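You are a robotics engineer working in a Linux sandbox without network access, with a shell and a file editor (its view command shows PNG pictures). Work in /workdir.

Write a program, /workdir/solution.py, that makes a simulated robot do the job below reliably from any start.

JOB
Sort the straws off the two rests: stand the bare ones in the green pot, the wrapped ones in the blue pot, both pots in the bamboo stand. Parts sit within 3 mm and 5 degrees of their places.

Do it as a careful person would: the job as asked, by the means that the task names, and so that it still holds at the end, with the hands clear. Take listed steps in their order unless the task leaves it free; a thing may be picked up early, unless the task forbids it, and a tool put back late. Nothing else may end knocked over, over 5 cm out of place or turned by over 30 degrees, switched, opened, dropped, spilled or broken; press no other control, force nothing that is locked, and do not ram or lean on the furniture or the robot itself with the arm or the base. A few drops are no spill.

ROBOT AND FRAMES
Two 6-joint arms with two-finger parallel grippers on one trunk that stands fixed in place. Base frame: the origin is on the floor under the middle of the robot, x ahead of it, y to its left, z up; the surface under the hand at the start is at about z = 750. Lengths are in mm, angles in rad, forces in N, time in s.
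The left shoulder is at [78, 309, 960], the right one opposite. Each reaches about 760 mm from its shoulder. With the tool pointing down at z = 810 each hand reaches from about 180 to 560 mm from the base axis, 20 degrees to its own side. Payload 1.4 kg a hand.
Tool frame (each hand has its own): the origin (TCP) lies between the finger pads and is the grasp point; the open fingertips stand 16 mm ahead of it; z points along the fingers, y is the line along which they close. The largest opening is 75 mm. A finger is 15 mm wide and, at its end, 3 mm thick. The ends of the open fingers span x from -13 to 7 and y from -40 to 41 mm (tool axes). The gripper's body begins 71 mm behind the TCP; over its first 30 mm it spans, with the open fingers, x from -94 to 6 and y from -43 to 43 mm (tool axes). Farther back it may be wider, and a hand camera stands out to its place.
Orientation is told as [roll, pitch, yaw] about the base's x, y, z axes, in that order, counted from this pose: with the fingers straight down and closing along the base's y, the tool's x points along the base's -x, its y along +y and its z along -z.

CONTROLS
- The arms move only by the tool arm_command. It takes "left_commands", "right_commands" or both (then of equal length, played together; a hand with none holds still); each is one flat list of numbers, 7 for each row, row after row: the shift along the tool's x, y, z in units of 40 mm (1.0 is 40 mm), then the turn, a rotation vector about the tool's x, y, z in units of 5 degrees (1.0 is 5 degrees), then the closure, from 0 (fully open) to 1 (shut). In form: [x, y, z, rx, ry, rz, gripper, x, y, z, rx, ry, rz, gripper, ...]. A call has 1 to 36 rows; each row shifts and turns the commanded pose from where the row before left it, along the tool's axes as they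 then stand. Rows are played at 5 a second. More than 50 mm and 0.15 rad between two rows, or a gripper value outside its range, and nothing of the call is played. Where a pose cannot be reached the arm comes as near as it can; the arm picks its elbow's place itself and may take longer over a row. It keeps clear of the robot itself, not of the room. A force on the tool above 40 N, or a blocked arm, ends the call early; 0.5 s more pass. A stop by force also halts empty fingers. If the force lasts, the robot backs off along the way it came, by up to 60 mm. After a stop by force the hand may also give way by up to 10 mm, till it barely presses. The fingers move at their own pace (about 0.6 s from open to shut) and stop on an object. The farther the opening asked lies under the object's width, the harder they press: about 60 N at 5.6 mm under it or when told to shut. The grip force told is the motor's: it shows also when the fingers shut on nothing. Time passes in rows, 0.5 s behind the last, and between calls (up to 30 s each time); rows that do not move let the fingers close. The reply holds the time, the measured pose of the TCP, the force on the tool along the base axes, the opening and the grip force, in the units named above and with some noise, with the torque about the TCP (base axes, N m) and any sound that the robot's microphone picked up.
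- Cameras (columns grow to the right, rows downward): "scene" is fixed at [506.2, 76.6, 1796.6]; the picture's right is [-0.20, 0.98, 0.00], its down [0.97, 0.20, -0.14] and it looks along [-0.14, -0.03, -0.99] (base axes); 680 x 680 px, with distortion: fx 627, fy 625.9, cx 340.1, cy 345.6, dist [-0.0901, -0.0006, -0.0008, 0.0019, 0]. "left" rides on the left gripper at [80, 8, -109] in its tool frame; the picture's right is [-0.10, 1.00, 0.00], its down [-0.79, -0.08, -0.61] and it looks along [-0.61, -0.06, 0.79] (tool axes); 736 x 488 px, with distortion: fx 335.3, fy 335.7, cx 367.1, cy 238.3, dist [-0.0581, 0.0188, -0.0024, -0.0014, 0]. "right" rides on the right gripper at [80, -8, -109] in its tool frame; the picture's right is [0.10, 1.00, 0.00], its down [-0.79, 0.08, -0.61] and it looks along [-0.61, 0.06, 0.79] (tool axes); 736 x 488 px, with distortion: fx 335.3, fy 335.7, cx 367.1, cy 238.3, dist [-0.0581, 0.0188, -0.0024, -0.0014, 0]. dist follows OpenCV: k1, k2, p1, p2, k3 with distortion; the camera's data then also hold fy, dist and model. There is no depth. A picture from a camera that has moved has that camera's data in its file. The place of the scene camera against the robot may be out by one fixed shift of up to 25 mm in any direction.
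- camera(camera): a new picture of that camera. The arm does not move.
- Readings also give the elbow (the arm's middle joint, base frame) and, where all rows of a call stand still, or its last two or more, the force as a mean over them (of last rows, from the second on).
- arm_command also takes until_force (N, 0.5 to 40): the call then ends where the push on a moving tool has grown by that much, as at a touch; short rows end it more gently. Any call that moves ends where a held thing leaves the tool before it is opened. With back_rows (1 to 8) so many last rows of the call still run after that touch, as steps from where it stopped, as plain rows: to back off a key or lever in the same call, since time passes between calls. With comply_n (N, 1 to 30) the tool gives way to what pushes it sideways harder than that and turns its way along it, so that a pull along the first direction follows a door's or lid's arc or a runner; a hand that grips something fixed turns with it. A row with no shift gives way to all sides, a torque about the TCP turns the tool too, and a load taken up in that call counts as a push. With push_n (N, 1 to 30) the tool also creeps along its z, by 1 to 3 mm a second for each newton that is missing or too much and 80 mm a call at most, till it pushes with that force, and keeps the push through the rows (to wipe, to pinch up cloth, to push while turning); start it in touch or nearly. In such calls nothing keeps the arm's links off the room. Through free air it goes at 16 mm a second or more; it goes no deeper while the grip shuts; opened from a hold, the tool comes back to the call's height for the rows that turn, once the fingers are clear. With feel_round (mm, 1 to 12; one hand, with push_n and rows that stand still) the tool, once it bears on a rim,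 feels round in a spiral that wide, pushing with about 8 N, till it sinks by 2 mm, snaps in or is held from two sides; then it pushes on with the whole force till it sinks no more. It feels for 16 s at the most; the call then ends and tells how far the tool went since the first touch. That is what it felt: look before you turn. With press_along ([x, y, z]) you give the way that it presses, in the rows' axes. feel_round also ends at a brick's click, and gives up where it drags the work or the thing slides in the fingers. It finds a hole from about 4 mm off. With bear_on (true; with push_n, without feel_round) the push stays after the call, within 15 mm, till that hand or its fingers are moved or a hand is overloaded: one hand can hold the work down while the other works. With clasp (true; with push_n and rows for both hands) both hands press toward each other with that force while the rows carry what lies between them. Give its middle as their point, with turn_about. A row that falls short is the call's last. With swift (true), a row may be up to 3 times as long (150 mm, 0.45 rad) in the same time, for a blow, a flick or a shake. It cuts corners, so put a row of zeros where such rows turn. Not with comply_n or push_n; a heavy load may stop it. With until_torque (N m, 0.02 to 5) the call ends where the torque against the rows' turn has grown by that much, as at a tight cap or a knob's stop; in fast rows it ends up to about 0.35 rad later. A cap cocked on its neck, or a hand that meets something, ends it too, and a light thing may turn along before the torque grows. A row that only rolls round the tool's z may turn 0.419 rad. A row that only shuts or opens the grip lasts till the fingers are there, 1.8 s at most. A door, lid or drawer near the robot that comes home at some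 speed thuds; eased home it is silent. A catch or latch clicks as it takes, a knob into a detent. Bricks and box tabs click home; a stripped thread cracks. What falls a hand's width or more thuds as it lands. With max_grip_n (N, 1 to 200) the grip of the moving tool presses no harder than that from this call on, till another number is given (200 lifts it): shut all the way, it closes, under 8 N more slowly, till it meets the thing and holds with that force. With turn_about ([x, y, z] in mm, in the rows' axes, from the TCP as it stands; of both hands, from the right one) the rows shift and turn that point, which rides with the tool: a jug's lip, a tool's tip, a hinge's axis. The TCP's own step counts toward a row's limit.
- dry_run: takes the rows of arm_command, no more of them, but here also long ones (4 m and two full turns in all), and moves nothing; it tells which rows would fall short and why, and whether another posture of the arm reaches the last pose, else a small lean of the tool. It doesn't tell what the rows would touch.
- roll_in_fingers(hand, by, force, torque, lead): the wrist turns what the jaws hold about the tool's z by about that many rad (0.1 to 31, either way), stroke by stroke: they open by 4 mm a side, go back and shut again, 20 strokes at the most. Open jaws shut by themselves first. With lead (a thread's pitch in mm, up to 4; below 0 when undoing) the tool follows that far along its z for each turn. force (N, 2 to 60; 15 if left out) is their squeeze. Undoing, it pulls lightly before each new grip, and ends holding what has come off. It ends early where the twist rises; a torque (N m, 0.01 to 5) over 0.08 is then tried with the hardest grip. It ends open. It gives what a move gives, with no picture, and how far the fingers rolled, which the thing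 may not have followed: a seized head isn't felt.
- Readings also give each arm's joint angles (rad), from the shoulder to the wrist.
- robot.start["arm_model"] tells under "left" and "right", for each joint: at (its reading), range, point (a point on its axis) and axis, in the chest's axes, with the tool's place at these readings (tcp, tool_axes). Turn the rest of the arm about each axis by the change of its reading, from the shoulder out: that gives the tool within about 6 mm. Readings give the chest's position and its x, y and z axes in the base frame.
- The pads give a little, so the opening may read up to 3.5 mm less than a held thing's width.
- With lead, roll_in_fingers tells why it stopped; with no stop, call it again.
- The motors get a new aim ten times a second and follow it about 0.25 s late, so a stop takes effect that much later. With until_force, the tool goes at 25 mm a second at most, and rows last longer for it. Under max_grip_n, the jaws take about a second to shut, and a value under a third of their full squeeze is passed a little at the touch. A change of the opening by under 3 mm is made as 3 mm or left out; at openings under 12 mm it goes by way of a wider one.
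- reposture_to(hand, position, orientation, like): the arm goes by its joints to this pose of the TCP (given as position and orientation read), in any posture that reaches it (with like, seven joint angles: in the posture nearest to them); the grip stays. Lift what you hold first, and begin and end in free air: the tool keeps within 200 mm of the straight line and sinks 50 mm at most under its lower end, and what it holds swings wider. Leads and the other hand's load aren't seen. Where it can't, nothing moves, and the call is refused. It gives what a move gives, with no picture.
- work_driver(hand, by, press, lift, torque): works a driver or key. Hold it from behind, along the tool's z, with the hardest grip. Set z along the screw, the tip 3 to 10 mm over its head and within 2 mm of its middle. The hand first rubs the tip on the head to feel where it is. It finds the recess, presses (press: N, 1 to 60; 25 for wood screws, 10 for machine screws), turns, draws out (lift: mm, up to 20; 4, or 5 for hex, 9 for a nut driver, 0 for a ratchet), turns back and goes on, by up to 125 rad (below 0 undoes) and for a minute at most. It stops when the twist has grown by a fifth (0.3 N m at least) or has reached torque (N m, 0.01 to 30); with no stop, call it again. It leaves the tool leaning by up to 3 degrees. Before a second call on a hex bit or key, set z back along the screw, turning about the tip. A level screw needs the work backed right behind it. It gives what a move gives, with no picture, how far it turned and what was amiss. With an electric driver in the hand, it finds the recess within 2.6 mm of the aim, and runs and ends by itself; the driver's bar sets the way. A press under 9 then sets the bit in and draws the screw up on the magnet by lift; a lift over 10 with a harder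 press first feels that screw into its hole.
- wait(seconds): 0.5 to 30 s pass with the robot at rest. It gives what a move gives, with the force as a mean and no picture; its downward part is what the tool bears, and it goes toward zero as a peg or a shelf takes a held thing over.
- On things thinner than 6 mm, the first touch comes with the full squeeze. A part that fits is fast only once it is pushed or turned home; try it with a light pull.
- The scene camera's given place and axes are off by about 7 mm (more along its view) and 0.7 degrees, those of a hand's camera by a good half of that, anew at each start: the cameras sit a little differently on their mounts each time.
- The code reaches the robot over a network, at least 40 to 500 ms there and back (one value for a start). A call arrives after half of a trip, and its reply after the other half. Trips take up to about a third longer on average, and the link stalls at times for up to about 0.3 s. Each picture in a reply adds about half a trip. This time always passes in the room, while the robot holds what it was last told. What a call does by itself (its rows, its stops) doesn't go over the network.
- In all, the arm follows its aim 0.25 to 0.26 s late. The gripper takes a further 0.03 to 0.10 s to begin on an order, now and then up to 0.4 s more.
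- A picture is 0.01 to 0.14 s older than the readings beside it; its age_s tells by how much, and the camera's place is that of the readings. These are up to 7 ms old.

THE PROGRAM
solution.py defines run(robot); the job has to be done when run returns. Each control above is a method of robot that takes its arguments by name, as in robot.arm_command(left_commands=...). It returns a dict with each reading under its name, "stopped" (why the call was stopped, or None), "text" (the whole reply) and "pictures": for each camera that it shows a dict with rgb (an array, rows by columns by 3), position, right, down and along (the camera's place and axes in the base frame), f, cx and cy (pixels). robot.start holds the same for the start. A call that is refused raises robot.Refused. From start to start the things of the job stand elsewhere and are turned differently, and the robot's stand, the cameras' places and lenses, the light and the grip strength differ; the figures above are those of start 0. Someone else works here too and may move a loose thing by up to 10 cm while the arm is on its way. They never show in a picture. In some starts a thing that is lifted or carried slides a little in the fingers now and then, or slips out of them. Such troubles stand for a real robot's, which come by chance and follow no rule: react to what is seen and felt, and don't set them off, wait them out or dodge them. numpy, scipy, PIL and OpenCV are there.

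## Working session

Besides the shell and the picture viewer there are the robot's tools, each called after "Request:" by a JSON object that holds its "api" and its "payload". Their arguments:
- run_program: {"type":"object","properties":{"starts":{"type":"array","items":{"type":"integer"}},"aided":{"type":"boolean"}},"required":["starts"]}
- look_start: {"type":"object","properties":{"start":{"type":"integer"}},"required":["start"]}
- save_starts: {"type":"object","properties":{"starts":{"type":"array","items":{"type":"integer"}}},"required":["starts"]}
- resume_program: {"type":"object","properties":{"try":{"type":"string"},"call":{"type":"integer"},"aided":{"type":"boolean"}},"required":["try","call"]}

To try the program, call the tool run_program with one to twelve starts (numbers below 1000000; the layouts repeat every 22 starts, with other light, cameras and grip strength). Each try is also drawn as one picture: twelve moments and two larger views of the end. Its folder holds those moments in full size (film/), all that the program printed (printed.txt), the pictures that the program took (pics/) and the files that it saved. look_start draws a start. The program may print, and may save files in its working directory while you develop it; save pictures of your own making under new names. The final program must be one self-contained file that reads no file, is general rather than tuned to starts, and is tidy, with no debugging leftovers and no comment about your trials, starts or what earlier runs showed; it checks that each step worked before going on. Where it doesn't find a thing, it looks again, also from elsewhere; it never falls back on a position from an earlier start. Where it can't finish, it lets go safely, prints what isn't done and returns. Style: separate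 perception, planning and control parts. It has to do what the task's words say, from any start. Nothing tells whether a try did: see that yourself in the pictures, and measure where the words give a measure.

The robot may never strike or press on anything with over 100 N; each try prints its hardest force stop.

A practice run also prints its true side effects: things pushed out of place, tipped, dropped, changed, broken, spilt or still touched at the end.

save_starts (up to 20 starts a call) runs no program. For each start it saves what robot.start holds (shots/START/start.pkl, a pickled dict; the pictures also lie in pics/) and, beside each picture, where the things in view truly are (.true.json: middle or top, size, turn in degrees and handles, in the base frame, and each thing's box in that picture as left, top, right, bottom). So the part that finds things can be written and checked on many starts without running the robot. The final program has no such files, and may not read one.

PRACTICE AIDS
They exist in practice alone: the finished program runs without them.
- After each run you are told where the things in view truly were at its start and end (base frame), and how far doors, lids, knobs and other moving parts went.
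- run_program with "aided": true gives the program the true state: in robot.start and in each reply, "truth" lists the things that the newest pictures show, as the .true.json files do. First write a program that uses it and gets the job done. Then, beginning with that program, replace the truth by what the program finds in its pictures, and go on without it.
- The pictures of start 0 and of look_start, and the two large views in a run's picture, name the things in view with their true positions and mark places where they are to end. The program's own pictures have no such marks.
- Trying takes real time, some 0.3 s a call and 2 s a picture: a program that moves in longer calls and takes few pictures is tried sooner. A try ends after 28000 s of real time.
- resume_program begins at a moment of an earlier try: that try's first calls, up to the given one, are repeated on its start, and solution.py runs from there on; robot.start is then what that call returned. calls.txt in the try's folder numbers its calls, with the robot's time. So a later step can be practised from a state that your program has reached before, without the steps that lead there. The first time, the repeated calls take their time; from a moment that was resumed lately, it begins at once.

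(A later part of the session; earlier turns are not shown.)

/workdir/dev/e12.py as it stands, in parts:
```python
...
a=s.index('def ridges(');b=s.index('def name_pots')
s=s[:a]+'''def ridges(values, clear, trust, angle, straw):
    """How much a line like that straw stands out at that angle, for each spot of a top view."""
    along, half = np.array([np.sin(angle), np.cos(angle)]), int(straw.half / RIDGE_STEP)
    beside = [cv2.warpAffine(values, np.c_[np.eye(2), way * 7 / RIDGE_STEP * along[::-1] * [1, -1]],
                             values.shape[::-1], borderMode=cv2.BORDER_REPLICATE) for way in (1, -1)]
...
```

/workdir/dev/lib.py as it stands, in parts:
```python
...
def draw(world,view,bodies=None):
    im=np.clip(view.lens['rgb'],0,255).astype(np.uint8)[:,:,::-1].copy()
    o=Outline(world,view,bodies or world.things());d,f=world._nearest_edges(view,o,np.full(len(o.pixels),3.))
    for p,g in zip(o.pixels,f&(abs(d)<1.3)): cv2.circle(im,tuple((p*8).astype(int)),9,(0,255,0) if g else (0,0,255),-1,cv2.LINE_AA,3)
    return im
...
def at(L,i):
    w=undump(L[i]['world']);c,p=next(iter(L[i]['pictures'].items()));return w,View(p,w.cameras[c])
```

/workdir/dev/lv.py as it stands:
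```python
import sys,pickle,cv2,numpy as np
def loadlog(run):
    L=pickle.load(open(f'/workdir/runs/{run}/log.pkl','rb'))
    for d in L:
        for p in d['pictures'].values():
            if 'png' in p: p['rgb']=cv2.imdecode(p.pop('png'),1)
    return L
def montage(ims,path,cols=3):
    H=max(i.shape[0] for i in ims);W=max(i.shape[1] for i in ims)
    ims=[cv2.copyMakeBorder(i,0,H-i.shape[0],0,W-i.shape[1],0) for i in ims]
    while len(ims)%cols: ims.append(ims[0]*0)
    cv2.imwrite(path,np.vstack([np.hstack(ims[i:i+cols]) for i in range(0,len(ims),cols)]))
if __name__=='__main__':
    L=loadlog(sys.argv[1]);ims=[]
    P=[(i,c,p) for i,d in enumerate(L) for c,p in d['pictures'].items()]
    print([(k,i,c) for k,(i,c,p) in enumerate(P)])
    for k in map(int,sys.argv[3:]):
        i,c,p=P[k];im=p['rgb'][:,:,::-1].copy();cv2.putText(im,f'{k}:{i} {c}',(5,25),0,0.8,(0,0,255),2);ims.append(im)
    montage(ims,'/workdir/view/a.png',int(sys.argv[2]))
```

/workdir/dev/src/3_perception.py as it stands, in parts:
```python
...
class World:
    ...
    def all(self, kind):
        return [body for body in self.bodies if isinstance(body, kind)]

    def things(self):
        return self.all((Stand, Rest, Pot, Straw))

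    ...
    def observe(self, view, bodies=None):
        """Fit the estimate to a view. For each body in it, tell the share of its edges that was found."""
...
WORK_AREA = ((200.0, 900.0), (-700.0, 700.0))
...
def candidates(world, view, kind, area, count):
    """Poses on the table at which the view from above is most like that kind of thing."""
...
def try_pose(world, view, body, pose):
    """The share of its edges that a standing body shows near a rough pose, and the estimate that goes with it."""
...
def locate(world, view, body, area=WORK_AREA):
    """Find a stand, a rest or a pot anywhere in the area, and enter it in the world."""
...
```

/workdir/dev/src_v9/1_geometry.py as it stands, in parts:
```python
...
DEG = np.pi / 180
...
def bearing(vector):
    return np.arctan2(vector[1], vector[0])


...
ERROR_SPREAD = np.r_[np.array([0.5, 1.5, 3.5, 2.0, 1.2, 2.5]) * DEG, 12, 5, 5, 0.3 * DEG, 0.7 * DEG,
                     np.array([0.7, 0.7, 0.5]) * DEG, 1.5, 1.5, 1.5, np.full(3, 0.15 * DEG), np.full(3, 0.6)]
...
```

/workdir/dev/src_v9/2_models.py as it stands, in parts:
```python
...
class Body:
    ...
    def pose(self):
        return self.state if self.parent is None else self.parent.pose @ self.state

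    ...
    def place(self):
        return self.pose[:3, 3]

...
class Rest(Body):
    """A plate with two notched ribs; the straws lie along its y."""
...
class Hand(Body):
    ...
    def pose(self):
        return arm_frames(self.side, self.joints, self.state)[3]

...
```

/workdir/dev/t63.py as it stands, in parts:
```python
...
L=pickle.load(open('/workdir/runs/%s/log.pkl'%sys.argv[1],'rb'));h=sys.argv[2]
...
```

```bash
cd /workdir/dev; sed -n 331,610p src/6_*.py; cat harness.py lib.py
```

```text
        arm.settle(above(grasp, 17), (3, 1, 3))
        arm.glide(grasp, pace=8)
        arm.settle(grasp, (2.5, 1.5, 1.5))
        arm.shut(5.0, 8)
        if not arm.holds(straw):
            raise Trouble(f"the grasp of a {straw.name} failed")
        if straw.parent is not None:
            self.world.loosen(straw.parent, NUDGE_OF_REST)
        self.world.put(straw, arm.hand.pose @ pinched(inverse(arm.hand.pose) @ straw.pose), IN_FINGERS, arm.hand)
        arm.glide(above(grasp, 12), above(grasp, 60), pace=14)
        self.check_grip(arm, straw)

    def deliver(self, arm, straw):
        """Stand a held straw in its pot; put it down again if that cannot be done."""
        world, pot = self.world, self.pot_for(straw.wrapped)
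        for attempt in range(4):
            way = plan_insertion(world, arm.hand, straw, straw.state, pot, 0)
            if way is None:
                self.lay(arm, straw)
                raise Trouble(f"the {pot.name} is out of reach")
            offset, angle = arm.miss(way.clear)
            if attempt and np.linalg.norm(offset) < 30 and angle < 10 * DEG:
                break
            observer = self.watch(arm, pot.place + STRAW_WATCH, way.clear, way.release)
            self.move(arm, way.clear)
            self.regard(arm, observer, straw, SLIP_OF_STRAW, pot)
        try:
            arm.glide(way.mouth, pace=18)
            self.check_pots(arm)
            arm.glide(way.release, pace=18)
            if arm.holds(straw):
                self.regard(arm, observer, straw, SLIP_OF_STRAW / 2, pot)
                if not enters(straw, pot):
                    raise Trouble(f"a {straw.name} missed the {pot.name}")
        except Trouble:
            arm.glide(way.mouth, way.clear)
            raise
        slipped = not arm.holds(straw)
        arm.open(STRAW_OPENING)
        world.remove(straw)
        pot.straws.append(straw)
        world.loosen(pot, NUDGE_OF_POT)
        arm.glide(way.away)
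        if slipped:
            raise Trouble(f"a {straw.name} slipped out over the {pot.name}")

    def lay(self, arm, straw, *berth):
        """Lay a held straw in the berth, or else in the first place that the arm can reach with it.

        One that lies so badly in the fingers that there is no such place is left to swing level as it touches down.
        """
        for swing in (0, PLAIN_LEAN - footward(straw.state)[1]):
            straw.state = turn("y", swing) @ straw.state
            places = itertools.chain(berth, resting_places(self.world, arm.hand, straw))
            if any(self.lay_at(arm, straw, *place) for place in places):
                return
        raise Trouble(f"there is no place for the {straw.name}")

    def lay_at(self, arm, straw, rest, target):
        """Lay a held straw on a rest or, with none, on the table. Tell whether the arm could reach the target."""
        world, room = self.world, Room(self.world, arm.hand, STRAW_OPENING)
        pose, frame = laying(room, straw.state, target, 2), rest or world.all(Stand)[0]
        if pose is None:
            return False
        local = inverse(frame.pose) @ target
        self.move(arm, above(pose, 30))
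        self.check_grip(arm, straw)
        world.loosen(straw, SLIP_OF_STRAW / 3)
        self.look(arm.name, rest)
        pose = laying(room, straw.state, frame.pose @ local, 1)
        if pose is None:
            return False
        arm.settle(above(pose, 12), (2, 1, 3))
        arm.glide(pose, pace=8)
        self.check_grip(arm, straw)
        arm.open(STRAW_OPENING)
        world.put(straw, frame.pose @ local, IN_NOTCH, rest)
        arm.glide(above(pose, 12), above(pose, 45))
        if rest is None:
            self.lose(straw)
        else:
            world.loosen(rest, NUDGE_OF_REST)
        return True

    def seats(self):
        return dict(zip((self.pot_for(False), self.pot_for(True)), self.world.all(Stand)[0].holes()))

    def seat(self):
        """Stand both pots in the holes; one that sits too near its hole's wall is set a second time."""
        self.unload()
        for _ in range(6):
            places = {pot: hole for pot, hole in self.seats().items() if not sits(pot, hole, 2.3 if pot.sets < 2 else 3)}
            if not places:
                return
            plan = functools.partial(plan_seating, self.world, places)
            move = plan() or plan_making_way(self.world, self.world.all(Pot), plan)
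            if move is None:
                raise Trouble("no hand can bring a pot to the stand")
            self.move_pot(move)
            move.pot.sets += move.place is places.get(move.pot)

    def move_pot(self, move):
        arm, pot, origin = self.arms[move.hand], move.pot, move.pot.place.copy()
        arm.opening = FULL_OPENING
        observer = self.watch(arm, move.place + 50 * UP, move.hold, move.goal, *pot_approach(move.goal))
        self.take_pot(arm, pot, move.hold)
        try:
            self.bring_pot(arm, observer, pot, move.place)
        except Trouble:
            if pot.parent is arm.hand and arm.holds(pot):
                self.bring_pot(arm, observer, pot, origin)
            raise

    def take_pot(self, arm, pot, hold):
        world, relative = self.world, shift(*-pot.place) @ hold
        self.move(arm, pot_approach(hold)[0])
        self.look(arm.name, pot)
        for pose in pot_approach(shift(*pot.place) @ relative)[1:]:
            arm.glide(pose)
            self.look(arm.name, pot)
        hold = shift(*pot.place) @ relative
        arm.settle(backed_off(hold, POT_STANDOFF), (2, 0.8, 2))
        arm.glide(backed_off(hold, 28), pace=8)
        arm.settle(backed_off(hold, 28), (2, 0.8, 2))
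        arm.glide(hold, pace=8)
        arm.settle(hold, (2.5, 1.5, 2.5))
        arm.squeeze(pot_opening(hold, pot.place))
        if not arm.holds(pot):
            raise Trouble(f"the grasp of the {pot.name} failed")
        world.put(pot, arm.hand.pose @ pinched(inverse(arm.hand.pose) @ pot.pose), IN_FINGERS, arm.hand)
        pot.squeeze = arm.hand.opening / (2 * pot.radius(POT_GRIP_HEIGHT))

    def bring_pot(self, arm, observer, pot, place):
        """Carry a held pot low to the place, set it down and draw back."""
        lifted = raised(arm.hand.pose, max(carry_height(pot.place, place) - pot.place[2], 0))
        arm.glide(lifted, pace=8)
        arm.settle(lifted, 3)
        self.check_grip(arm, pot)
        carry = plan_carry(self.world, arm.hand, pot, pot.state, lifted, place, 2)
        if carry is None:
            raise Trouble(f"there is no way for the {pot.name}")
        arm.glide(*carry[1], pace=12)
        self.lower_pot(arm, observer, pot, place, bearing(carry[2][:3, 2]))
        hold = arm.hand.pose
        self.release_pot(arm, pot)
        self.look(observer.name, pot)
        self.move(arm, pot_approach(hold)[0])

    def lower_pot(self, arm, observer, pot, place, heading):
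        """Lower a held pot in steps, centring it by sight before each, until it is seen to stand at the place."""
        stand, in_stand = self.world.all(Stand)[0], place[2] > TABLE + 4
        for _ in range(3):
            self.regard(arm, observer, pot, SLIP_OF_POT, stand)
            for height in (27, 9, -1) if in_stand else (9, -1):
                if in_stand:
                    place = min(stand.holes(), key=lambda hole: np.linalg.norm(hole - place))
                hold = pot_setting(Room(self.world, arm.hand, FULL_OPENING), pot.state, place, heading)
                arm.settle(raised(hold, pot.place[2] - place[2]), (1.2, 0.7, 1.2))
                arm.glide(raised(hold, height), pace=6)
                self.regard(arm, observer, pot, SLIP_OF_POT / 3, stand)
                if in_stand and pot.place[2] > place[2] + height + 8:
                    break
            else:
                if np.linalg.norm(pot.place - place) < (8 if in_stand else 15):
                    return
            arm.glide(raised(arm.hand.pose, carry_height(place) - pot.place[2]), pace=8)
        raise Trouble(f"the {pot.name} does not go down into its place")

    def release_pot(self, arm, pot):
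        """Open and draw back. A pot that jams in the open fingers is set back, and stripped off by sinking the hand."""
        hold, held = arm.hand.pose, pot.state
        arm.open(FULL_OPENING)
        self.set_free(pot)
        for _ in range(3):
            way_out = pot_exit(hold)
            arm.glide(*way_out, pace=8)
            view = self.view(arm.name)
            if not came_along(self.world, view, pot, held):
                return self.verify(self.world.observe(view), [pot])
            room = Room(self.world, arm.hand, FULL_OPENING, ignore=[pot])
            sink = np.clip(room.clearance([hold, way_out[0]]) - 5, 0, 10)
            arm.glide(raised(hold, 30), hold, raised(hold, -sink), pace=8)
            hold, held = raised(hold, -sink), inverse(arm.hand.pose) @ pot.pose
        raise Trouble(f"the {pot.name} sticks in the {arm.name} hand")

    def set_free(self, pot):
        upright = shift(*pot.place[:2], ground_height(self.world, pot.place))
        self.world.put(pot, upright, SET_DOWN, source=self.world.all(Stand)[0])
        pot.squeeze = 1.0

    def unload(self):
        """Put down the straws that the hands still hold."""
        for hand, arm in self.arms.items():
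            if isinstance(self.world.held(hand), Straw):
                self.lay(arm, self.world.held(hand))

    def free_hands(self):
        """Note what has left the hands, set a held pot down, and draw the hands out from among the things."""
        world = self.world
        for hand, arm in self.arms.items():
            thing = world.held(hand)
            if isinstance(thing, Straw) and not arm.holds(thing):
                self.lose(thing)
            elif isinstance(thing, Pot):
                if arm.holds(thing):
                    with contextlib.suppress(Trouble):
                        arm.glide(raised(hand.pose, ground_height(world, thing.place) - thing.place[2]), pace=6)
                self.set_free(thing)
            if world.held(hand) is None and arm.opening not in (STRAW_OPENING, FULL_OPENING):
                arm.open(FULL_OPENING if max(arm.opening, hand.opening) > STRAW_OPENING else STRAW_OPENING)
            if hand.place[2] < TABLE + 60:
                arm.glide(raised(hand.pose, 12), above(hand.pose, 50), pace=10)
            elif any(pot.distance(hand.place[None])[0] < 10 for pot in world.all(Pot)):
                arm.glide(*pot_exit(hand.pose), pace=8)

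    def persist(self, step, *arguments):
        """Try a step until it works, or until a trouble keeps coming back with no headway. Tell whether it worked."""
        while True:
            try:
                if self.shaken:
                    self.free_hands()
                    self.take_stock()
                    self.shaken = False
                step(*arguments)
                return True
            except Trouble as trouble:
                print("Trouble:", trouble)
                case = str(trouble), sum(len(pot.straws) for pot in self.world.all(Pot))
                self.troubles[case] += 1
                self.shaken = True
                if self.troubles[case] >= SAME_TROUBLES or sum(self.troubles.values()) >= ALL_TROUBLES:
                    return False

    def stand_down(self):
        """Leave nothing in the hands, and park them."""
        for step in [self.free_hands, self.unload] + [functools.partial(self.park, arm) for arm in self.arms.values()]:
            try:
                step()
            except Trouble as trouble:
                print("Trouble:", trouble)

    def faults(self):
        """What is not done, in words."""
        faults = [f"a {straw.name} is not in its pot" for straw in self.world.all(Straw)]
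        faults += [f"{count} {Straw(wrapped, None).name}(s) not found" for wrapped, count in self.lost.items() if count]
        return faults + [f"the {pot.name} is not in the stand" for pot, hole in self.seats().items() if not sits(pot, hole, 3)]

    def work(self):
        """Do the job, and once more whatever the last look shows to be undone. Tell what is still not done."""
        self.persist(self.calibrate)
        if not self.persist(self.survey):
            return ["the things of the job were not all found"]
        for _ in range(2):
            for wrapped in (False, True, False, True):  # a straw that was hemmed in may be free the second time
                left = any(straw.wrapped == wrapped for straw in self.world.all(Straw))
                if left and not self.persist(self.fill, wrapped):
                    self.stand_down()
            self.persist(self.seat)
            if not self.persist(self.take_stock):
                return self.faults() + ["the result could not be checked"]
            if not self.faults():
                break
        return self.faults()


def run(robot):
    job = Job(robot)
    faults = job.work()
    job.stand_down()
    if job.world.cracked:
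        faults.append("something was heard to crack")
    print("Not done: " + "; ".join(faults) + "." if faults else "Done.")
import pickle,sys,traceback,time,copy
np.set_printoptions(precision=1,suppress=True,linewidth=170)
LOG=open('dev.txt','w')
def log(*a): print(*a,file=LOG,flush=True)
LIMIT=900
class Tap:
    def __init__(s,robot):
        s.r=robot;s.start=robot.start;s.Refused=robot.Refused;s.log=[];s.truth=None;s.job=None;s.rec('start',{},robot.start)
    def rec(s,name,args,r):
        d={k:v for k,v in r.items() if k!='pictures'};d['pictures']={}
        for c,p in r.get('pictures',{}).items():
            p=dict(p);p['png']=cv2.imencode('.png',p.pop('rgb'))[1];d['pictures'][c]=p
        d['call']=name;d['args']=args;s.log.append(d)
        if s.job and r.get('pictures'): d['world']=dump(s.job.world)
        if 'truth' in r and r['pictures']: s.truth=r['truth']+(s.log[-2].get('truth',[]) if len(s.log)>1 and s.log[-2]['pictures'] else [])
        extra=[l for l in r['text'].split('\n') if not l.startswith(('left_','right_','clock','chest','truth','left joints','right joints','hardest press','stops so far')) and l.strip()]
        if name=='arm_command' and (extra or r['stopped']) and not (args.get('max_grip_n')==200 and len(extra)==1 and 'left the tool' in extra[0]): log('   #',len(s.log)-1,r['stopped'],extra)
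    def __getattr__(s,name):
        def f(**a):
            if len(s.log)>LIMIT: raise RuntimeError('call limit')
            r=getattr(s.r,name)(**a);s.rec(name,a,r);return r
        return f
def dump(w):
    B=list(w.bodies)
    return dict(cov=w.covariance.copy(),bodies=[(type(b).__name__,{k:(B.index(v) if k=='parent' and v in B else [x.wrapped for x in v] if k=='straws' else copy.copy(v)) for k,v in vars(b).items() if k!='parts'}) for b in B])
def wrap(cls,name,before=None,after=None):
    f=getattr(cls,name)
    def g(s,*a,**k):
        if before: before(s,*a,**k)
        r=f(s,*a,**k)
        if after: after(s,r,*a,**k)
        return r
    setattr(cls,name,g)
_run=run
def run(robot):
    tap=Tap(robot);N=lambda:len(tap.log)-1
    def near(b,T=None):
        T=T or tap.truth
        if not T: return ''
        c=apply(b.pose,[0,0,74.2]) if isinstance(b,Pot) else b.place
        k='paper pot' if isinstance(b,Pot) else 'sleeved' if b.wrapped else 'bare'
        t=min([x for x in T if k in x['name']],key=lambda x:np.linalg.norm(x['centre']-c),default=None)
        return '' if t is None else 'true-est %s tilt %d/%.1f'%(t['centre']-c,min(t['tilt'],180-t['tilt']),np.arccos(min(1,abs(b.axis[2])))/DEG)
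    def looked(s,sh,needed):
        held=[t for t in s.world.things() if isinstance(t.parent,Hand)]
        show=[t for t in sh if t in needed or t in held or sh[t]<FOUND]
        log(' ',N(),*tap.log[-1]['pictures'],' '.join('%s%s=%.2f'%('*'*(t in held),t.name.replace(' ','_'),sh[t]) for t in show),*[('lean %.1f '%(footward(t.state)[1]/DEG) if isinstance(t,Straw) and t in held else '')+near(t) for t in held+[t for t in needed if isinstance(t,(Pot,Straw))]])
    wrap(Job,'__init__',after=lambda s,r,*a:setattr(tap,'job',s))
    wrap(Crew,'verify',before=looked)
    wrap(World,'probe',after=lambda s,r,v,b:log('   probe',N(),v.camera.name,*['%s=%.2f'%(t.name[0],x) for t,x in r.items()]))
    wrap(Job,'sort',before=lambda s,m,p:log('SORT',N(),m.hand.name,m.straw.name,'drop',m.drop,'relay'*bool(m.berth),'t=%.0f'%time.process_time()))
    wrap(Arm,'shut',after=lambda s,r,*a:log('  shut',N(),s.hand.opening,tap.log[-1][s.name+'_finger_force']))
    wrap(Arm,'squeeze',after=lambda s,r,*a:log('  squeeze',N(),*['%.1f/%.1f'%(x[s.name+'_grip_width'],x[s.name+'_finger_force']) +'S'*bool(x['stopped']) for x in tap.log[-2:]],a[0]))
    wrap(Job,'move_pot',before=lambda s,m:log('POT',N(),m.pot.name,m.hand.name,m.place),after=lambda s,r,m:log('  placed',apply(m.pot.pose,[0,0,74.2])-[0,0,74.2]-min([m.place] if m.place[2]<754 else s.world.all(Stand)[0].holes(),key=lambda h:np.linalg.norm(h-m.place))))
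    wrap(Crew,'take_stock',before=lambda s:log('STOCK',N()),after=lambda s,r:log('  stock',len(s.world.all(Straw)),s.lost))
    wrap(Crew,'confirm',after=lambda s,r,st:log('  stray',N(),st.name,st.place,r,near(st)))
    wrap(Crew,'find',after=lambda s,r,t,v:log('  found',t.name,t.place))
    wrap(Job,'free_hands',before=lambda s:log('RECOVER',N()))
    _T=Trouble.__init__
    Trouble.__init__=lambda s,m:(_T(s,m),log('TROUBLE',N(),m) if sys._getframe(2).f_code.co_name!='squeeze' else None)[0]
    sc=Baseline.strays
    def sc2(*a):
        for x,t in sc(*a): log('  cand',a[3],'%.1f'%x,t.place[:2].round());yield x,t
    Baseline.strays=sc2
    if 'inject' in globals(): inject(tap)
    try: _run(tap)
    except Exception: log(traceback.format_exc());print(traceback.format_exc()[-600:])
    finally:
        log('cpu %.0f calls %d'%(time.process_time(),N()));pickle.dump(tap.log,open('log.pkl','wb'))
import sys,glob,pickle,json,time
sys.path.insert(0,'/workdir/dev')
for f in sorted(glob.glob('/workdir/dev/src/*.py')): exec(compile(open(f).read(),f,'exec'))
np.set_printoptions(precision=2,suppress=True,linewidth=170)
from lv import montage,loadlog
def load(s): return pickle.load(open(f'/workdir/shots/{s}/start.pkl','rb'))
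from trk import truth
def draw(world,view,bodies=None):
    im=np.clip(view.lens['rgb'],0,255).astype(np.uint8)[:,:,::-1].copy()
    o=Outline(world,view,bodies or world.things());d,f=world._nearest_edges(view,o,np.full(len(o.pixels),3.))
    for p,g in zip(o.pixels,f&(abs(d)<1.3)): cv2.circle(im,tuple((p*8).astype(int)),9,(0,255,0) if g else (0,0,255),-1,cv2.LINE_AA,3)
    return im
STANDS={0:(445,20),4:(395,-80),5:(495,-30),6:(495,-130),9:(445,-30),10:(495,-80),11:(495,-30),13:(495,-30),16:(445,20),17:(445,-130),21:(445,-30)}
RESTS={7:[(412,225,-90)],10:[(562,-325,-95)],11:[(565,-270,-95)],12:[(410,190,-90)],18:[(490,190,-90)],19:[(385,180,-90)],20:[(480,150,-90)]}
def trueworld(s):
    d=load(s);w=World(d);tr=truth(s%22)
    for h in w.hands.values(): h.joints=solve_joints(h.side,tool_pose([200,h.side*540,1000],h.side*60*DEG,10*DEG),NO_ERROR)
    if 'stand' not in tr: tr['stand']=('stand',np.r_[STANDS[s%22],-np.pi/2],None)
    for x,y,a in RESTS.get(s%22,[]): tr['restL' if y>0 else 'restR']=('rest',np.array([x,y,a*DEG]),None)
    for k,(kind,p,ex) in tr.items():
        T=shift(p[0],p[1],TABLE)@turn('z',p[2])
        b=w.add({'stand':Stand,'rest':Rest}.get(kind,Pot)(k,T),ON_TABLE)
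        if kind=='rest':
            for u,c in zip(Rest.NOTCHES,'bwbbwb' if k=='restL' else 'wbwbbw'): w.add(Straw(c=='w',shift(u,0,Rest.STRAW_HEIGHT)@turn('x',np.pi/2),b),ON_TABLE)
        if kind in('green','blue'): b.colour=GREEN if kind=='green' else BLUE
    return w
def undump(d):
    w=World.__new__(World);w.covariance=d['cov'].copy();w.random=np.random.default_rng(0);w.bodies=[]
    for k,v in d['bodies']:
        b=Straw(v['wrapped'],None) if k=='Straw' else globals()[k].__new__(globals()[k]);vars(b).update(v);w.bodies.append(b)
    for b in w.bodies:
        if isinstance(b.parent,int): b.parent=w.bodies[b.parent]
        if isinstance(b,Pot): b.straws=[Straw(x,None) for x in b.straws]
    w.hands={b.name:b for b in w.bodies if isinstance(b,Hand)}
    w.cameras={b.name.split()[0]:b for b in w.bodies if type(b) is Body}
    return w
def at(L,i):
    w=undump(L[i]['world']);c,p=next(iter(L[i]['pictures'].items()));return w,View(p,w.cameras[c])
```

```bash
cd /workdir; ls runs | tail -20; head -60 runs/058_start4020/dev.txt; cat dev/v.py dev/lv.py dev/t63.py dev/t64.py
```

```text
052_start4014
052_start4015
053_start3002
054_start3002
055_start3002
056_start3002
057_start3002
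058_start4016
058_start4017
058_start4018
058_start4019
058_start4020
058_start4021
058_start4022
058_start4023
058_start4024
058_start4025
058_start4032
058_start4036
059_start4016
  found stand [420.2   9.7 750. ]
  found rest [ 439.5 -231.9  750. ]
  found rest [460.7 256.1 750. ]
  found pot [588.6 -45.9 750. ]
  found pot [566.5  64.7 750. ]
SORT 35 left bare straw drop 38  t=22
   probe 38 scene g=1.00 b=0.95
  40 left stand=0.24 rest=0.84 blue_pot=0.13 wrapped_straw=0.39 bare_straw=1.00 
  shut 46 6.5 9.1
  50 right *bare_straw=1.00 green_pot=0.99 wrapped_straw=0.03 bare_straw=0.00 wrapped_straw=0.00 lean 8.3  
  53 right *bare_straw=1.00 green_pot=0.99 wrapped_straw=0.03 bare_straw=0.00 wrapped_straw=0.00 lean 8.2  
   probe 55 scene g=0.97 b=0.59
  58 right *bare_straw=0.83 green_pot=0.35 wrapped_straw=0.03 bare_straw=0.00 wrapped_straw=0.00 lean 8.5  
TROUBLE 59 the green pot is not where it was
RECOVER 60
STOCK 60
  found green pot [609.1 -16.3 750. ]
  cand True 0.2 [458. 208.]
  cand False 5.6 [478. 180.]
  stray 71 bare straw [473.7 159.7 778.1] False 
  cand False 1.5 [496.  58.]
  stock 13 {False: 0, True: 0}
  75 right *bare_straw=1.00 green_pot=0.99 wrapped_straw=0.00 lean 6.6  
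   probe 77 scene g=1.00
   probe 78 right camera b=1.00
  81 right *bare_straw=0.82 green_pot=0.97 wrapped_straw=0.00 lean 6.8  
SORT 83 left bare straw drop 38  t=48
   probe 85 scene b=0.95 g=1.00
  87 left stand=0.40 rest=0.82 blue_pot=0.11 bare_straw=0.26 bare_straw=0.00 
  shut 92 4.1 0.0
TROUBLE 92 the grasp of a bare straw failed
RECOVER 92
STOCK 94
  cand True 4.0 [742.  36.]
  stray 104 wrapped straw [743.3  29.9 753.9] True 
  cand True 0.1 [556.  84.]
  cand False 4.6 [450. 180.]
  stray 109 bare straw [449.9 161.  778. ] False 
  cand False 0.8 [520. 164.]
  stock 13 {False: 0, True: 0}
SORT 109 left bare straw drop 38  t=62
   probe 112 scene b=0.95 g=1.00
  114 left stand=0.41 rest=0.79 blue_pot=0.06 bare_straw=0.26 bare_straw=0.00 
  shut 119 6.1 0.0
TROUBLE 120 the grasp of a bare straw failed
RECOVER 120
STOCK 122
  cand True 0.1 [574.  94.]
  cand False 6.7 [486. 178.]
  stray 133 bare straw [474.8 160.7 777.3] False 
  cand False 1.3 [542. 160.]
  stock 13 {False: 0, True: 0}
SORT 133 left bare straw drop 44  t=76
   probe 136 scene b=0.95 g=1.00
  138 left stand=0.39 rest=0.94 blue_pot=0.12 wrapped_straw=0.33 green_pot=0.29 bare_straw=0.50 bare_straw=0.00 
   probe 141 scene b=0.95 g=1.00
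   probe 143 scene b=0.95 g=1.00
  shut 147 7.2 5.2
  151 right *bare_straw=0.39 green_pot=0.99 wrapped_straw=0.00 wrapped_straw=0.00 lean 10.4  
   probe 153 scene b=0.54 g=0.89
from lib import *
run=sys.argv[1];L=loadlog(run);ims=[];sc=float(sys.argv[3])
for i in map(int,sys.argv[4:]):
    while not L[i]['pictures']: i+=1
    for c,p in L[i]['pictures'].items():
        im=p['rgb'][:,:,::-1].copy();cv2.putText(im,f'{i} {c}',(5,25),0,0.8,(0,0,255),2);ims.append(cv2.resize(im,None,fx=sc,fy=sc,interpolation=cv2.INTER_AREA))
montage(ims,'/workdir/view/a.png',int(sys.argv[2]))
import sys,pickle,cv2,numpy as np
def loadlog(run):
    L=pickle.load(open(f'/workdir/runs/{run}/log.pkl','rb'))
    for d in L:
        for p in d['pictures'].values():
            if 'png' in p: p['rgb']=cv2.imdecode(p.pop('png'),1)
    return L
def montage(ims,path,cols=3):
    H=max(i.shape[0] for i in ims);W=max(i.shape[1] for i in ims)
    ims=[cv2.copyMakeBorder(i,0,H-i.shape[0],0,W-i.shape[1],0) for i in ims]
    while len(ims)%cols: ims.append(ims[0]*0)
    cv2.imwrite(path,np.vstack([np.hstack(ims[i:i+cols]) for i in range(0,len(ims),cols)]))
if __name__=='__main__':
    L=loadlog(sys.argv[1]);ims=[]
    P=[(i,c,p) for i,d in enumerate(L) for c,p in d['pictures'].items()]
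    print([(k,i,c) for k,(i,c,p) in enumerate(P)])
    for k in map(int,sys.argv[3:]):
        i,c,p=P[k];im=p['rgb'][:,:,::-1].copy();cv2.putText(im,f'{k}:{i} {c}',(5,25),0,0.8,(0,0,255),2);ims.append(im)
    montage(ims,'/workdir/view/a.png',int(sys.argv[2]))
import pickle,sys,numpy as np
np.set_printoptions(precision=2,suppress=True,linewidth=200)
L=pickle.load(open('/workdir/runs/%s/log.pkl'%sys.argv[1],'rb'));h=sys.argv[2]
for i in range(int(sys.argv[3]),int(sys.argv[4])):
    r=L[i];c=r['args'].get(h+'_commands')
    if 'clock' not in r: print(i,*r['pictures']);continue
    print(i,r['clock'],r['call'][:3],*r['pictures'],len(c)//7 if c else '',r[h+'_position'],np.degrees(r[h+'_orientation']).round(0),r[h+'_force'],r[h+'_grip_width'],r[h+'_finger_force'],(r['stopped'] or '')[:30])
from lib import *
L=loadlog('058_start4016')
ims=[]
for i in (310,352):
    w,v=at(L,i);pot=[p for p in w.all(Pot) if isinstance(p.parent,Hand)][0]
    ims.append(draw(w,v,[pot]))
    print(i,pot.place)
    if i==352:
        s0=w.snapshot();P=pot.pose.copy();res=[]
        for dz in range(0,-46,-5):
          for dx in (-8,0,8):
            w.restore(s0);pot.state=inverse(pot.parent.pose)@shift(*(dz*UP+dx*unit(pot.parent.axis*[1,1,0])))@P
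            w.loosen(pot,SLIP_OF_POT+spread(2,2))
            sh=w.observe(v,[pot]).get(pot,0);res.append((sh,dz,dx,pot.place-P[:3,3],pot.axis,w.snapshot()))
        res.sort(key=lambda r:-r[0])
        for r in res[:6]: print(*r[:5])
        w.restore(res[0][5]);ims.append(draw(w,v,[pot]))
montage(ims,'/workdir/view/a.png',2)
```

```bash
cd /workdir/dev; cat > t65.py <<'E'
from lib import *
run=sys.argv[1];L=loadlog(run);ims=[]
for i in range(int(sys.argv[2]),int(sys.argv[3])):
    if 'world' not in L[i]: continue
    w,v=at(L,i);w.cracked=False
    if not w.things(): continue
    sh=w.observe(v)
    print(i,v.camera.name,' '.join('%s=%.2f'%(t.name.replace(' ','_'),x) for t,x in sh.items()))
    for h in w.hands.values():
        if v.camera.parent is h: print('    err/sig',(h.state/ERROR_SPREAD).round(1)[:17])
    im=draw(w,v);cv2.putText(im,f'{i}',(5,25),0,0.8,(0,0,255),2);ims.append(im)
montage(ims[:6],'/workdir/view/a.png',2)
E
python t65.py 058_start4020 15 42
```

```text
17 left camera stand=1.00
    err/sig [-0.1 -0.3  0.2  0.2  0.4  0.5 -0.6 -0.1  0.1  0.1 -0.1 -0.   0.   0.   0.  -0.1  0. ]
19 left camera stand=0.44 rest=0.29 rest=0.78 wrapped_straw=0.40 bare_straw=0.54 wrapped_straw=0.39 wrapped_straw=0.85
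    err/sig [ 0.2 -0.1  0.2  0.2  0.2  0.4 -0.5 -0.7  0.  -0.1 -0.  -0.4  0.   0.1  0.2  0.   0. ]
21 left camera stand=0.43 rest=0.56 rest=1.00 wrapped_straw=0.53 bare_straw=0.50 wrapped_straw=0.53 wrapped_straw=0.39 bare_straw=0.88 wrapped_straw=1.00 bare_straw=0.88 bare_straw=0.91 wrapped_straw=1.00
    err/sig [ 1.1 -0.5  0.3  0.2  0.9  0.7 -0.4 -0.9  0.1 -0.8  0.   0.   0.1  0.3  0.3 -0.3  0.2]
23 left camera stand=0.40 rest=0.22 pot=0.06 pot=0.09 wrapped_straw=0.78 bare_straw=0.05 wrapped_straw=0.51 bare_straw=0.50 bare_straw=0.09 wrapped_straw=0.22
    err/sig [ 1.3 -0.9  0.6 -0.1  0.9  0.8 -0.4 -0.9  0.  -1.1  0.2  0.4  0.1 -0.1  0.7 -0.1  0.6]
25 left camera stand=0.20 rest=0.40 rest=1.00 wrapped_straw=1.00 bare_straw=1.00 wrapped_straw=1.00 bare_straw=0.32 bare_straw=0.36 wrapped_straw=0.76 bare_straw=0.84 wrapped_straw=0.73 bare_straw=0.92
    err/sig [ 1.  -1.7  0.2  0.2  1.   0.7 -0.3 -0.9 -0.4 -0.1  1.1  0.8  1.2  0.3  0.2 -0.9 -0.4]
28 right camera stand=1.00 rest=0.87 rest=0.41 green_pot=0.95 wrapped_straw=1.00 bare_straw=0.93 wrapped_straw=1.00 bare_straw=0.93 bare_straw=0.96 wrapped_straw=1.00 wrapped_straw=0.52 wrapped_straw=0.53 bare_straw=0.36 bare_straw=0.50 wrapped_straw=0.38
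    err/sig [ 2.   0.6 -0.4 -0.1  1.3 -0.7 -0.7  2.9  0.  -0.8 -0.3  0.1 -0.1 -0.   0.1  0.2  0. ]
30 right camera stand=0.99 rest=0.71 green_pot=1.00 blue_pot=1.00 wrapped_straw=1.00 wrapped_straw=1.00 wrapped_straw=0.04 wrapped_straw=0.00
    err/sig [ 1.7  0.3 -0.1 -0.2  1.3 -0.7 -0.6  3.1 -0.  -0.6 -0.7  0.  -0.   0.   0.1  0.2 -0. ]
32 right camera stand=1.00 rest=0.70 green_pot=1.00 blue_pot=0.99 wrapped_straw=1.00 wrapped_straw=0.92 bare_straw=0.00 bare_straw=0.86 wrapped_straw=0.23
    err/sig [ 1.7  0.5 -0.1 -0.3  1.3 -0.7 -0.6  3.1  0.1 -0.8 -0.8 -0.4 -0.1  0.8  0.3  0.2  0.1]
34 right camera stand=0.99 rest=1.00 rest=0.55 green_pot=1.00 blue_pot=0.97 bare_straw=0.60 bare_straw=0.85 wrapped_straw=0.81 wrapped_straw=1.00 wrapped_straw=0.08 bare_straw=0.00 bare_straw=0.55 wrapped_straw=0.00
    err/sig [ 1.6  0.3  0.  -0.6  1.2 -0.8 -0.6  3.1  0.6 -1.1 -0.8 -0.3  0.5  0.7  0.3  0.1 -0. ]
38 scene stand=1.00 rest=1.00 rest=0.92 green_pot=1.00 blue_pot=0.95 wrapped_straw=1.00 bare_straw=1.00 wrapped_straw=1.00 bare_straw=1.00 bare_straw=1.00 wrapped_straw=1.00 wrapped_straw=1.00 wrapped_straw=0.44 bare_straw=0.32 bare_straw=0.23 wrapped_straw=0.44
40 left camera stand=0.24 rest=0.84 blue_pot=0.13 wrapped_straw=0.39 bare_straw=0.94 wrapped_straw=0.76 bare_straw=1.00 bare_straw=1.00 wrapped_straw=1.00
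    err/sig [ 0.8 -1.5  0.2  0.2  0.9  0.6 -0.  -3.8  0.   0.2  1.2  1.   0.5  0.4 -0.  -0.7 -1. ]
41 scene stand=1.00 rest=1.00 rest=0.90 green_pot=0.97 blue_pot=0.95 wrapped_straw=1.00 bare_straw=1.00 wrapped_straw=1.00 bare_straw=1.00 bare_straw=1.00 wrapped_straw=1.00 wrapped_straw=1.00 wrapped_straw=0.44 bare_straw=0.23 bare_straw=0.14 wrapped_straw=0.00
```

View /workdir/view/a.png

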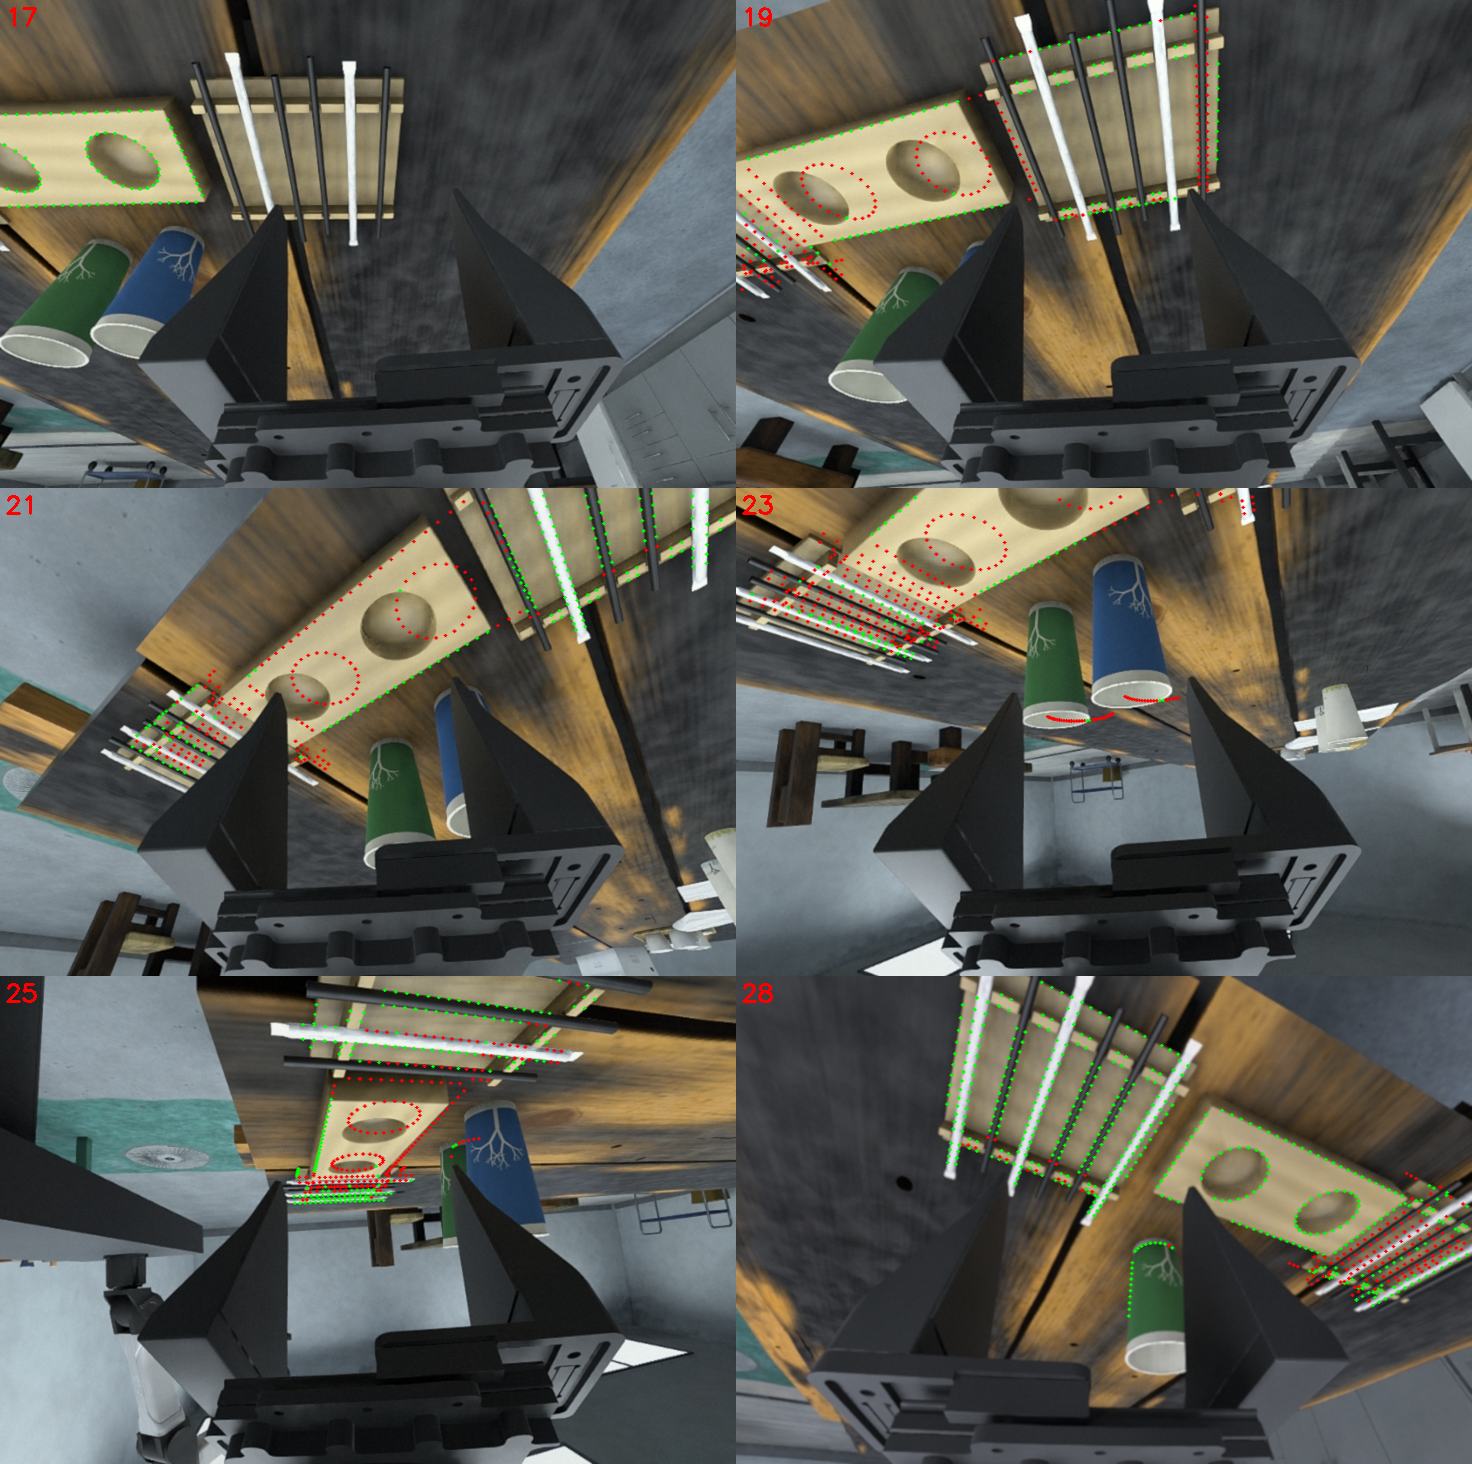

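```bash
cd /workdir/dev; python t63.py 058_start4020 left 10 27; cat > t66.py <<'E'
from lib import *
run=sys.argv[1];L=loadlog(run)
for i in range(10,36):
    if 'world' not in L[i]: continue
    w,v=at(L,i)
    print(i,v.camera.name,[(t.name,t.place[:2].round().tolist()) for t in w.all((Stand,Rest,Pot))],len(w.all(Straw)), w.cameras['scene'].place)
E
python t66.py 058_start4020; python v.py 058_start4020 2 1 13 16; grep -o '"name": "[^"]*", "centre": [^]]*]' -r ../shots/16/pics/*scene*.true.json | head -0
```

```text
10 right
11 17.8 arm  [249.3, 561.3, 1021.6] [  0. -10.  55.] [-0.3, -2.1, -0.6] 75.1 0.1 
12 right
13 21.9 arm  [249.3, 561.4, 1021.6] [  0. -10.  55.] [-0.4, -1.2, -0.2] 75.1 0.0 
14 right
15 scene
16 34.6 arm 13 [363.0, 316.0, 962.3] [ -0. -10.   4.] [0.9, 0.8, -0.5] 75.1 0.1 
17 left
18 42.8 arm 5 [410.9, 253.9, 943.1] [ 0. -6. -8.] [-3.5, 0.7, -1.3] 75.1 0.0 
19 left
20 46.8 arm 9 [382.5, 88.4, 938.0] [ -0. -11. -34.] [1.2, 0.1, 1.6] 75.1 0.0 
21 left
22 50.4 arm 9 [406.2, 136.6, 970.0] [  1. -40. -27.] [-1.5, -0.4, -0.3] 75.1 0.1 
23 left
24 54.5 arm 12 [389.0, 259.6, 885.4] [  3. -45. -76.] [-2.2, -0.9, 0.0] 75.1 0.0 
25 left
26 62.3 arm 30 [250.4, 560.3, 1020.3] [ -0. -10.  55.] [-1.4, -2.7, -2.1] 75.1 0.1 
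10 right camera [] 0 [ 689.9 -277.1 1759.3]
12 right camera [] 0 [ 689.9 -277.1 1759.3]
14 right camera [] 0 [ 689.9 -277.1 1759.3]
15 scene [] 0 [ 689.9 -277.1 1759.3]
17 left camera [('stand', [424.0, 12.0]), ('rest', [440.0, -232.0])] 0 [ 689.9  -277.1  1760.79]
19 left camera [('stand', [437.0, 43.0]), ('rest', [450.0, -201.0]), ('rest', [454.0, 250.0]), ('pot', [601.0, -16.0]), ('pot', [580.0, 95.0])] 7 [ 698.12 -249.12 1761.13]
21 left camera [('stand', [440.0, 51.0]), ('rest', [452.0, -193.0]), ('rest', [458.0, 255.0]), ('pot', [604.0, -9.0]), ('pot', [583.0, 103.0])] 12 [ 697.78 -241.87 1762.24]
23 left camera [('stand', [436.0, 50.0]), ('rest', [451.0, -194.0]), ('rest', [453.0, 254.0]), ('pot', [601.0, -9.0]), ('pot', [579.0, 103.0])] 12 [ 696.75 -241.93 1761.94]
25 left camera [('stand', [435.0, 50.0]), ('rest', [450.0, -194.0]), ('rest', [452.0, 253.0]), ('green pot', [600.0, -9.0]), ('pot', [578.0, 103.0])] 12 [ 696.57 -241.9  1761.8 ]
28 right camera [('stand', [435.0, 51.0]), ('rest', [449.0, -193.0]), ('rest', [452.0, 255.0]), ('green pot', [599.0, -8.0]), ('blue pot', [578.0, 104.0])] 12 [ 695.15 -241.67 1761.77]
30 right camera [('stand', [440.0, 36.0]), ('rest', [453.0, -207.0]), ('rest', [457.0, 240.0]), ('green pot', [604.0, -23.0]), ('blue pot', [583.0, 89.0])] 12 [ 699.45 -256.79 1761.66]
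32 right camera [('stand', [439.0, 36.0]), ('rest', [452.0, -208.0]), ('rest', [456.0, 240.0]), ('green pot', [603.0, -23.0]), ('blue pot', [582.0, 88.0])] 12 [ 698.47 -256.33 1762.31]
34 right camera [('stand', [439.0, 36.0]), ('rest', [452.0, -208.0]), ('rest', [456.0, 240.0]), ('green pot', [603.0, -23.0]), ('blue pot', [582.0, 88.0])] 12 [ 698.69 -256.41 1762.4 ]
```

View /workdir/view/a.png

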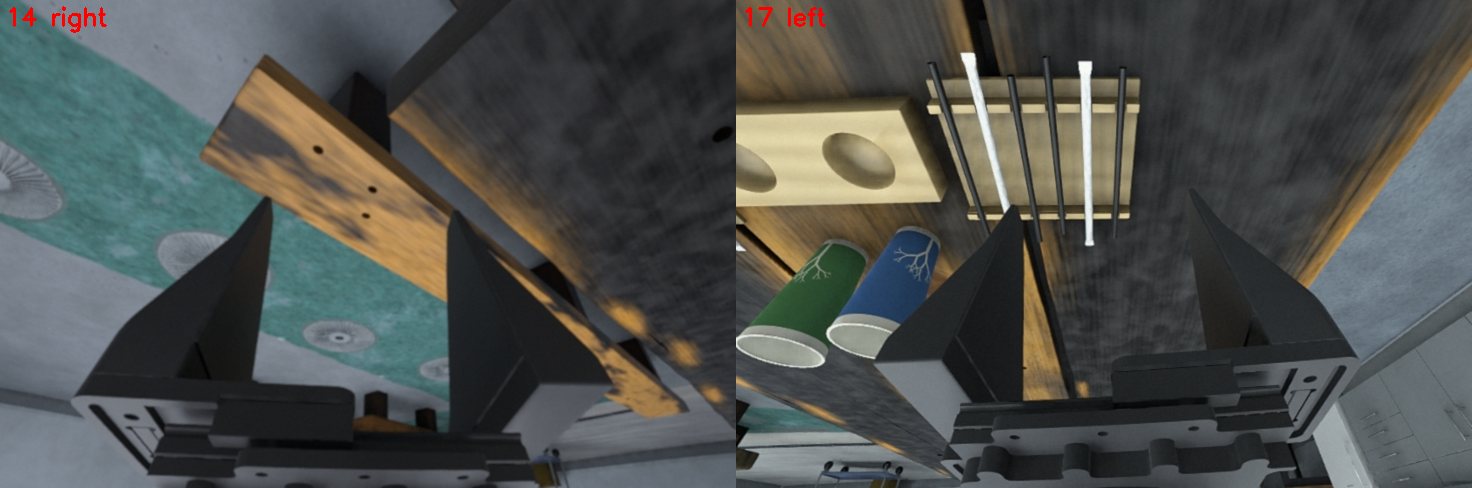

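```bash
cd /workdir/dev; cat > t67.py <<'E'
from lib import *
L=loadlog('058_start4020')
w,v=at(L,17);w.cracked=False
w2,sc=at(L,15);sc.camera=w.cameras['scene']
rest=Rest('rest',None)
c=candidates(w,sc,Rest,WORK_AREA,8)
for p in c:
    print(p[:3,3],bearing(p[:3,0])/DEG,try_pose(w,sc,rest,p)[0])
print(locate(w,v,rest),rest.place,bearing(rest.pose[:3,0])/DEG)
print(try_pose(w,sc,rest,rest.pose)[0])
im=draw(w,sc)
montage([cv2.resize(x,None,fx=1.3,fy=1.3) for x in (sc.lens['rgb'][:,:,::-1].copy(),im)],'/workdir/view/a.png',2)
E
python t67.py
```

```text
[ 440.  -232.5  750. ] 88.0 0
[ 220.  -352.5  750. ] 0.0 0.11538461538461539
[ 220.  -307.5  750. ] 0.0 0.18085106382978725
[212.5 165.  750. ] 0.0 0.1527777777777778
[207.5 340.  750. ] 0.0 0.16666666666666666
[210. 240. 750.] 0.0 0.1388888888888889
[207.5 295.  750. ] 0.0 0.1388888888888889
[ 220. -250.  750.] 0.0 0.22340425531914893
True [460.71 256.16 750.  ] 87.98100319955893
1.0
```

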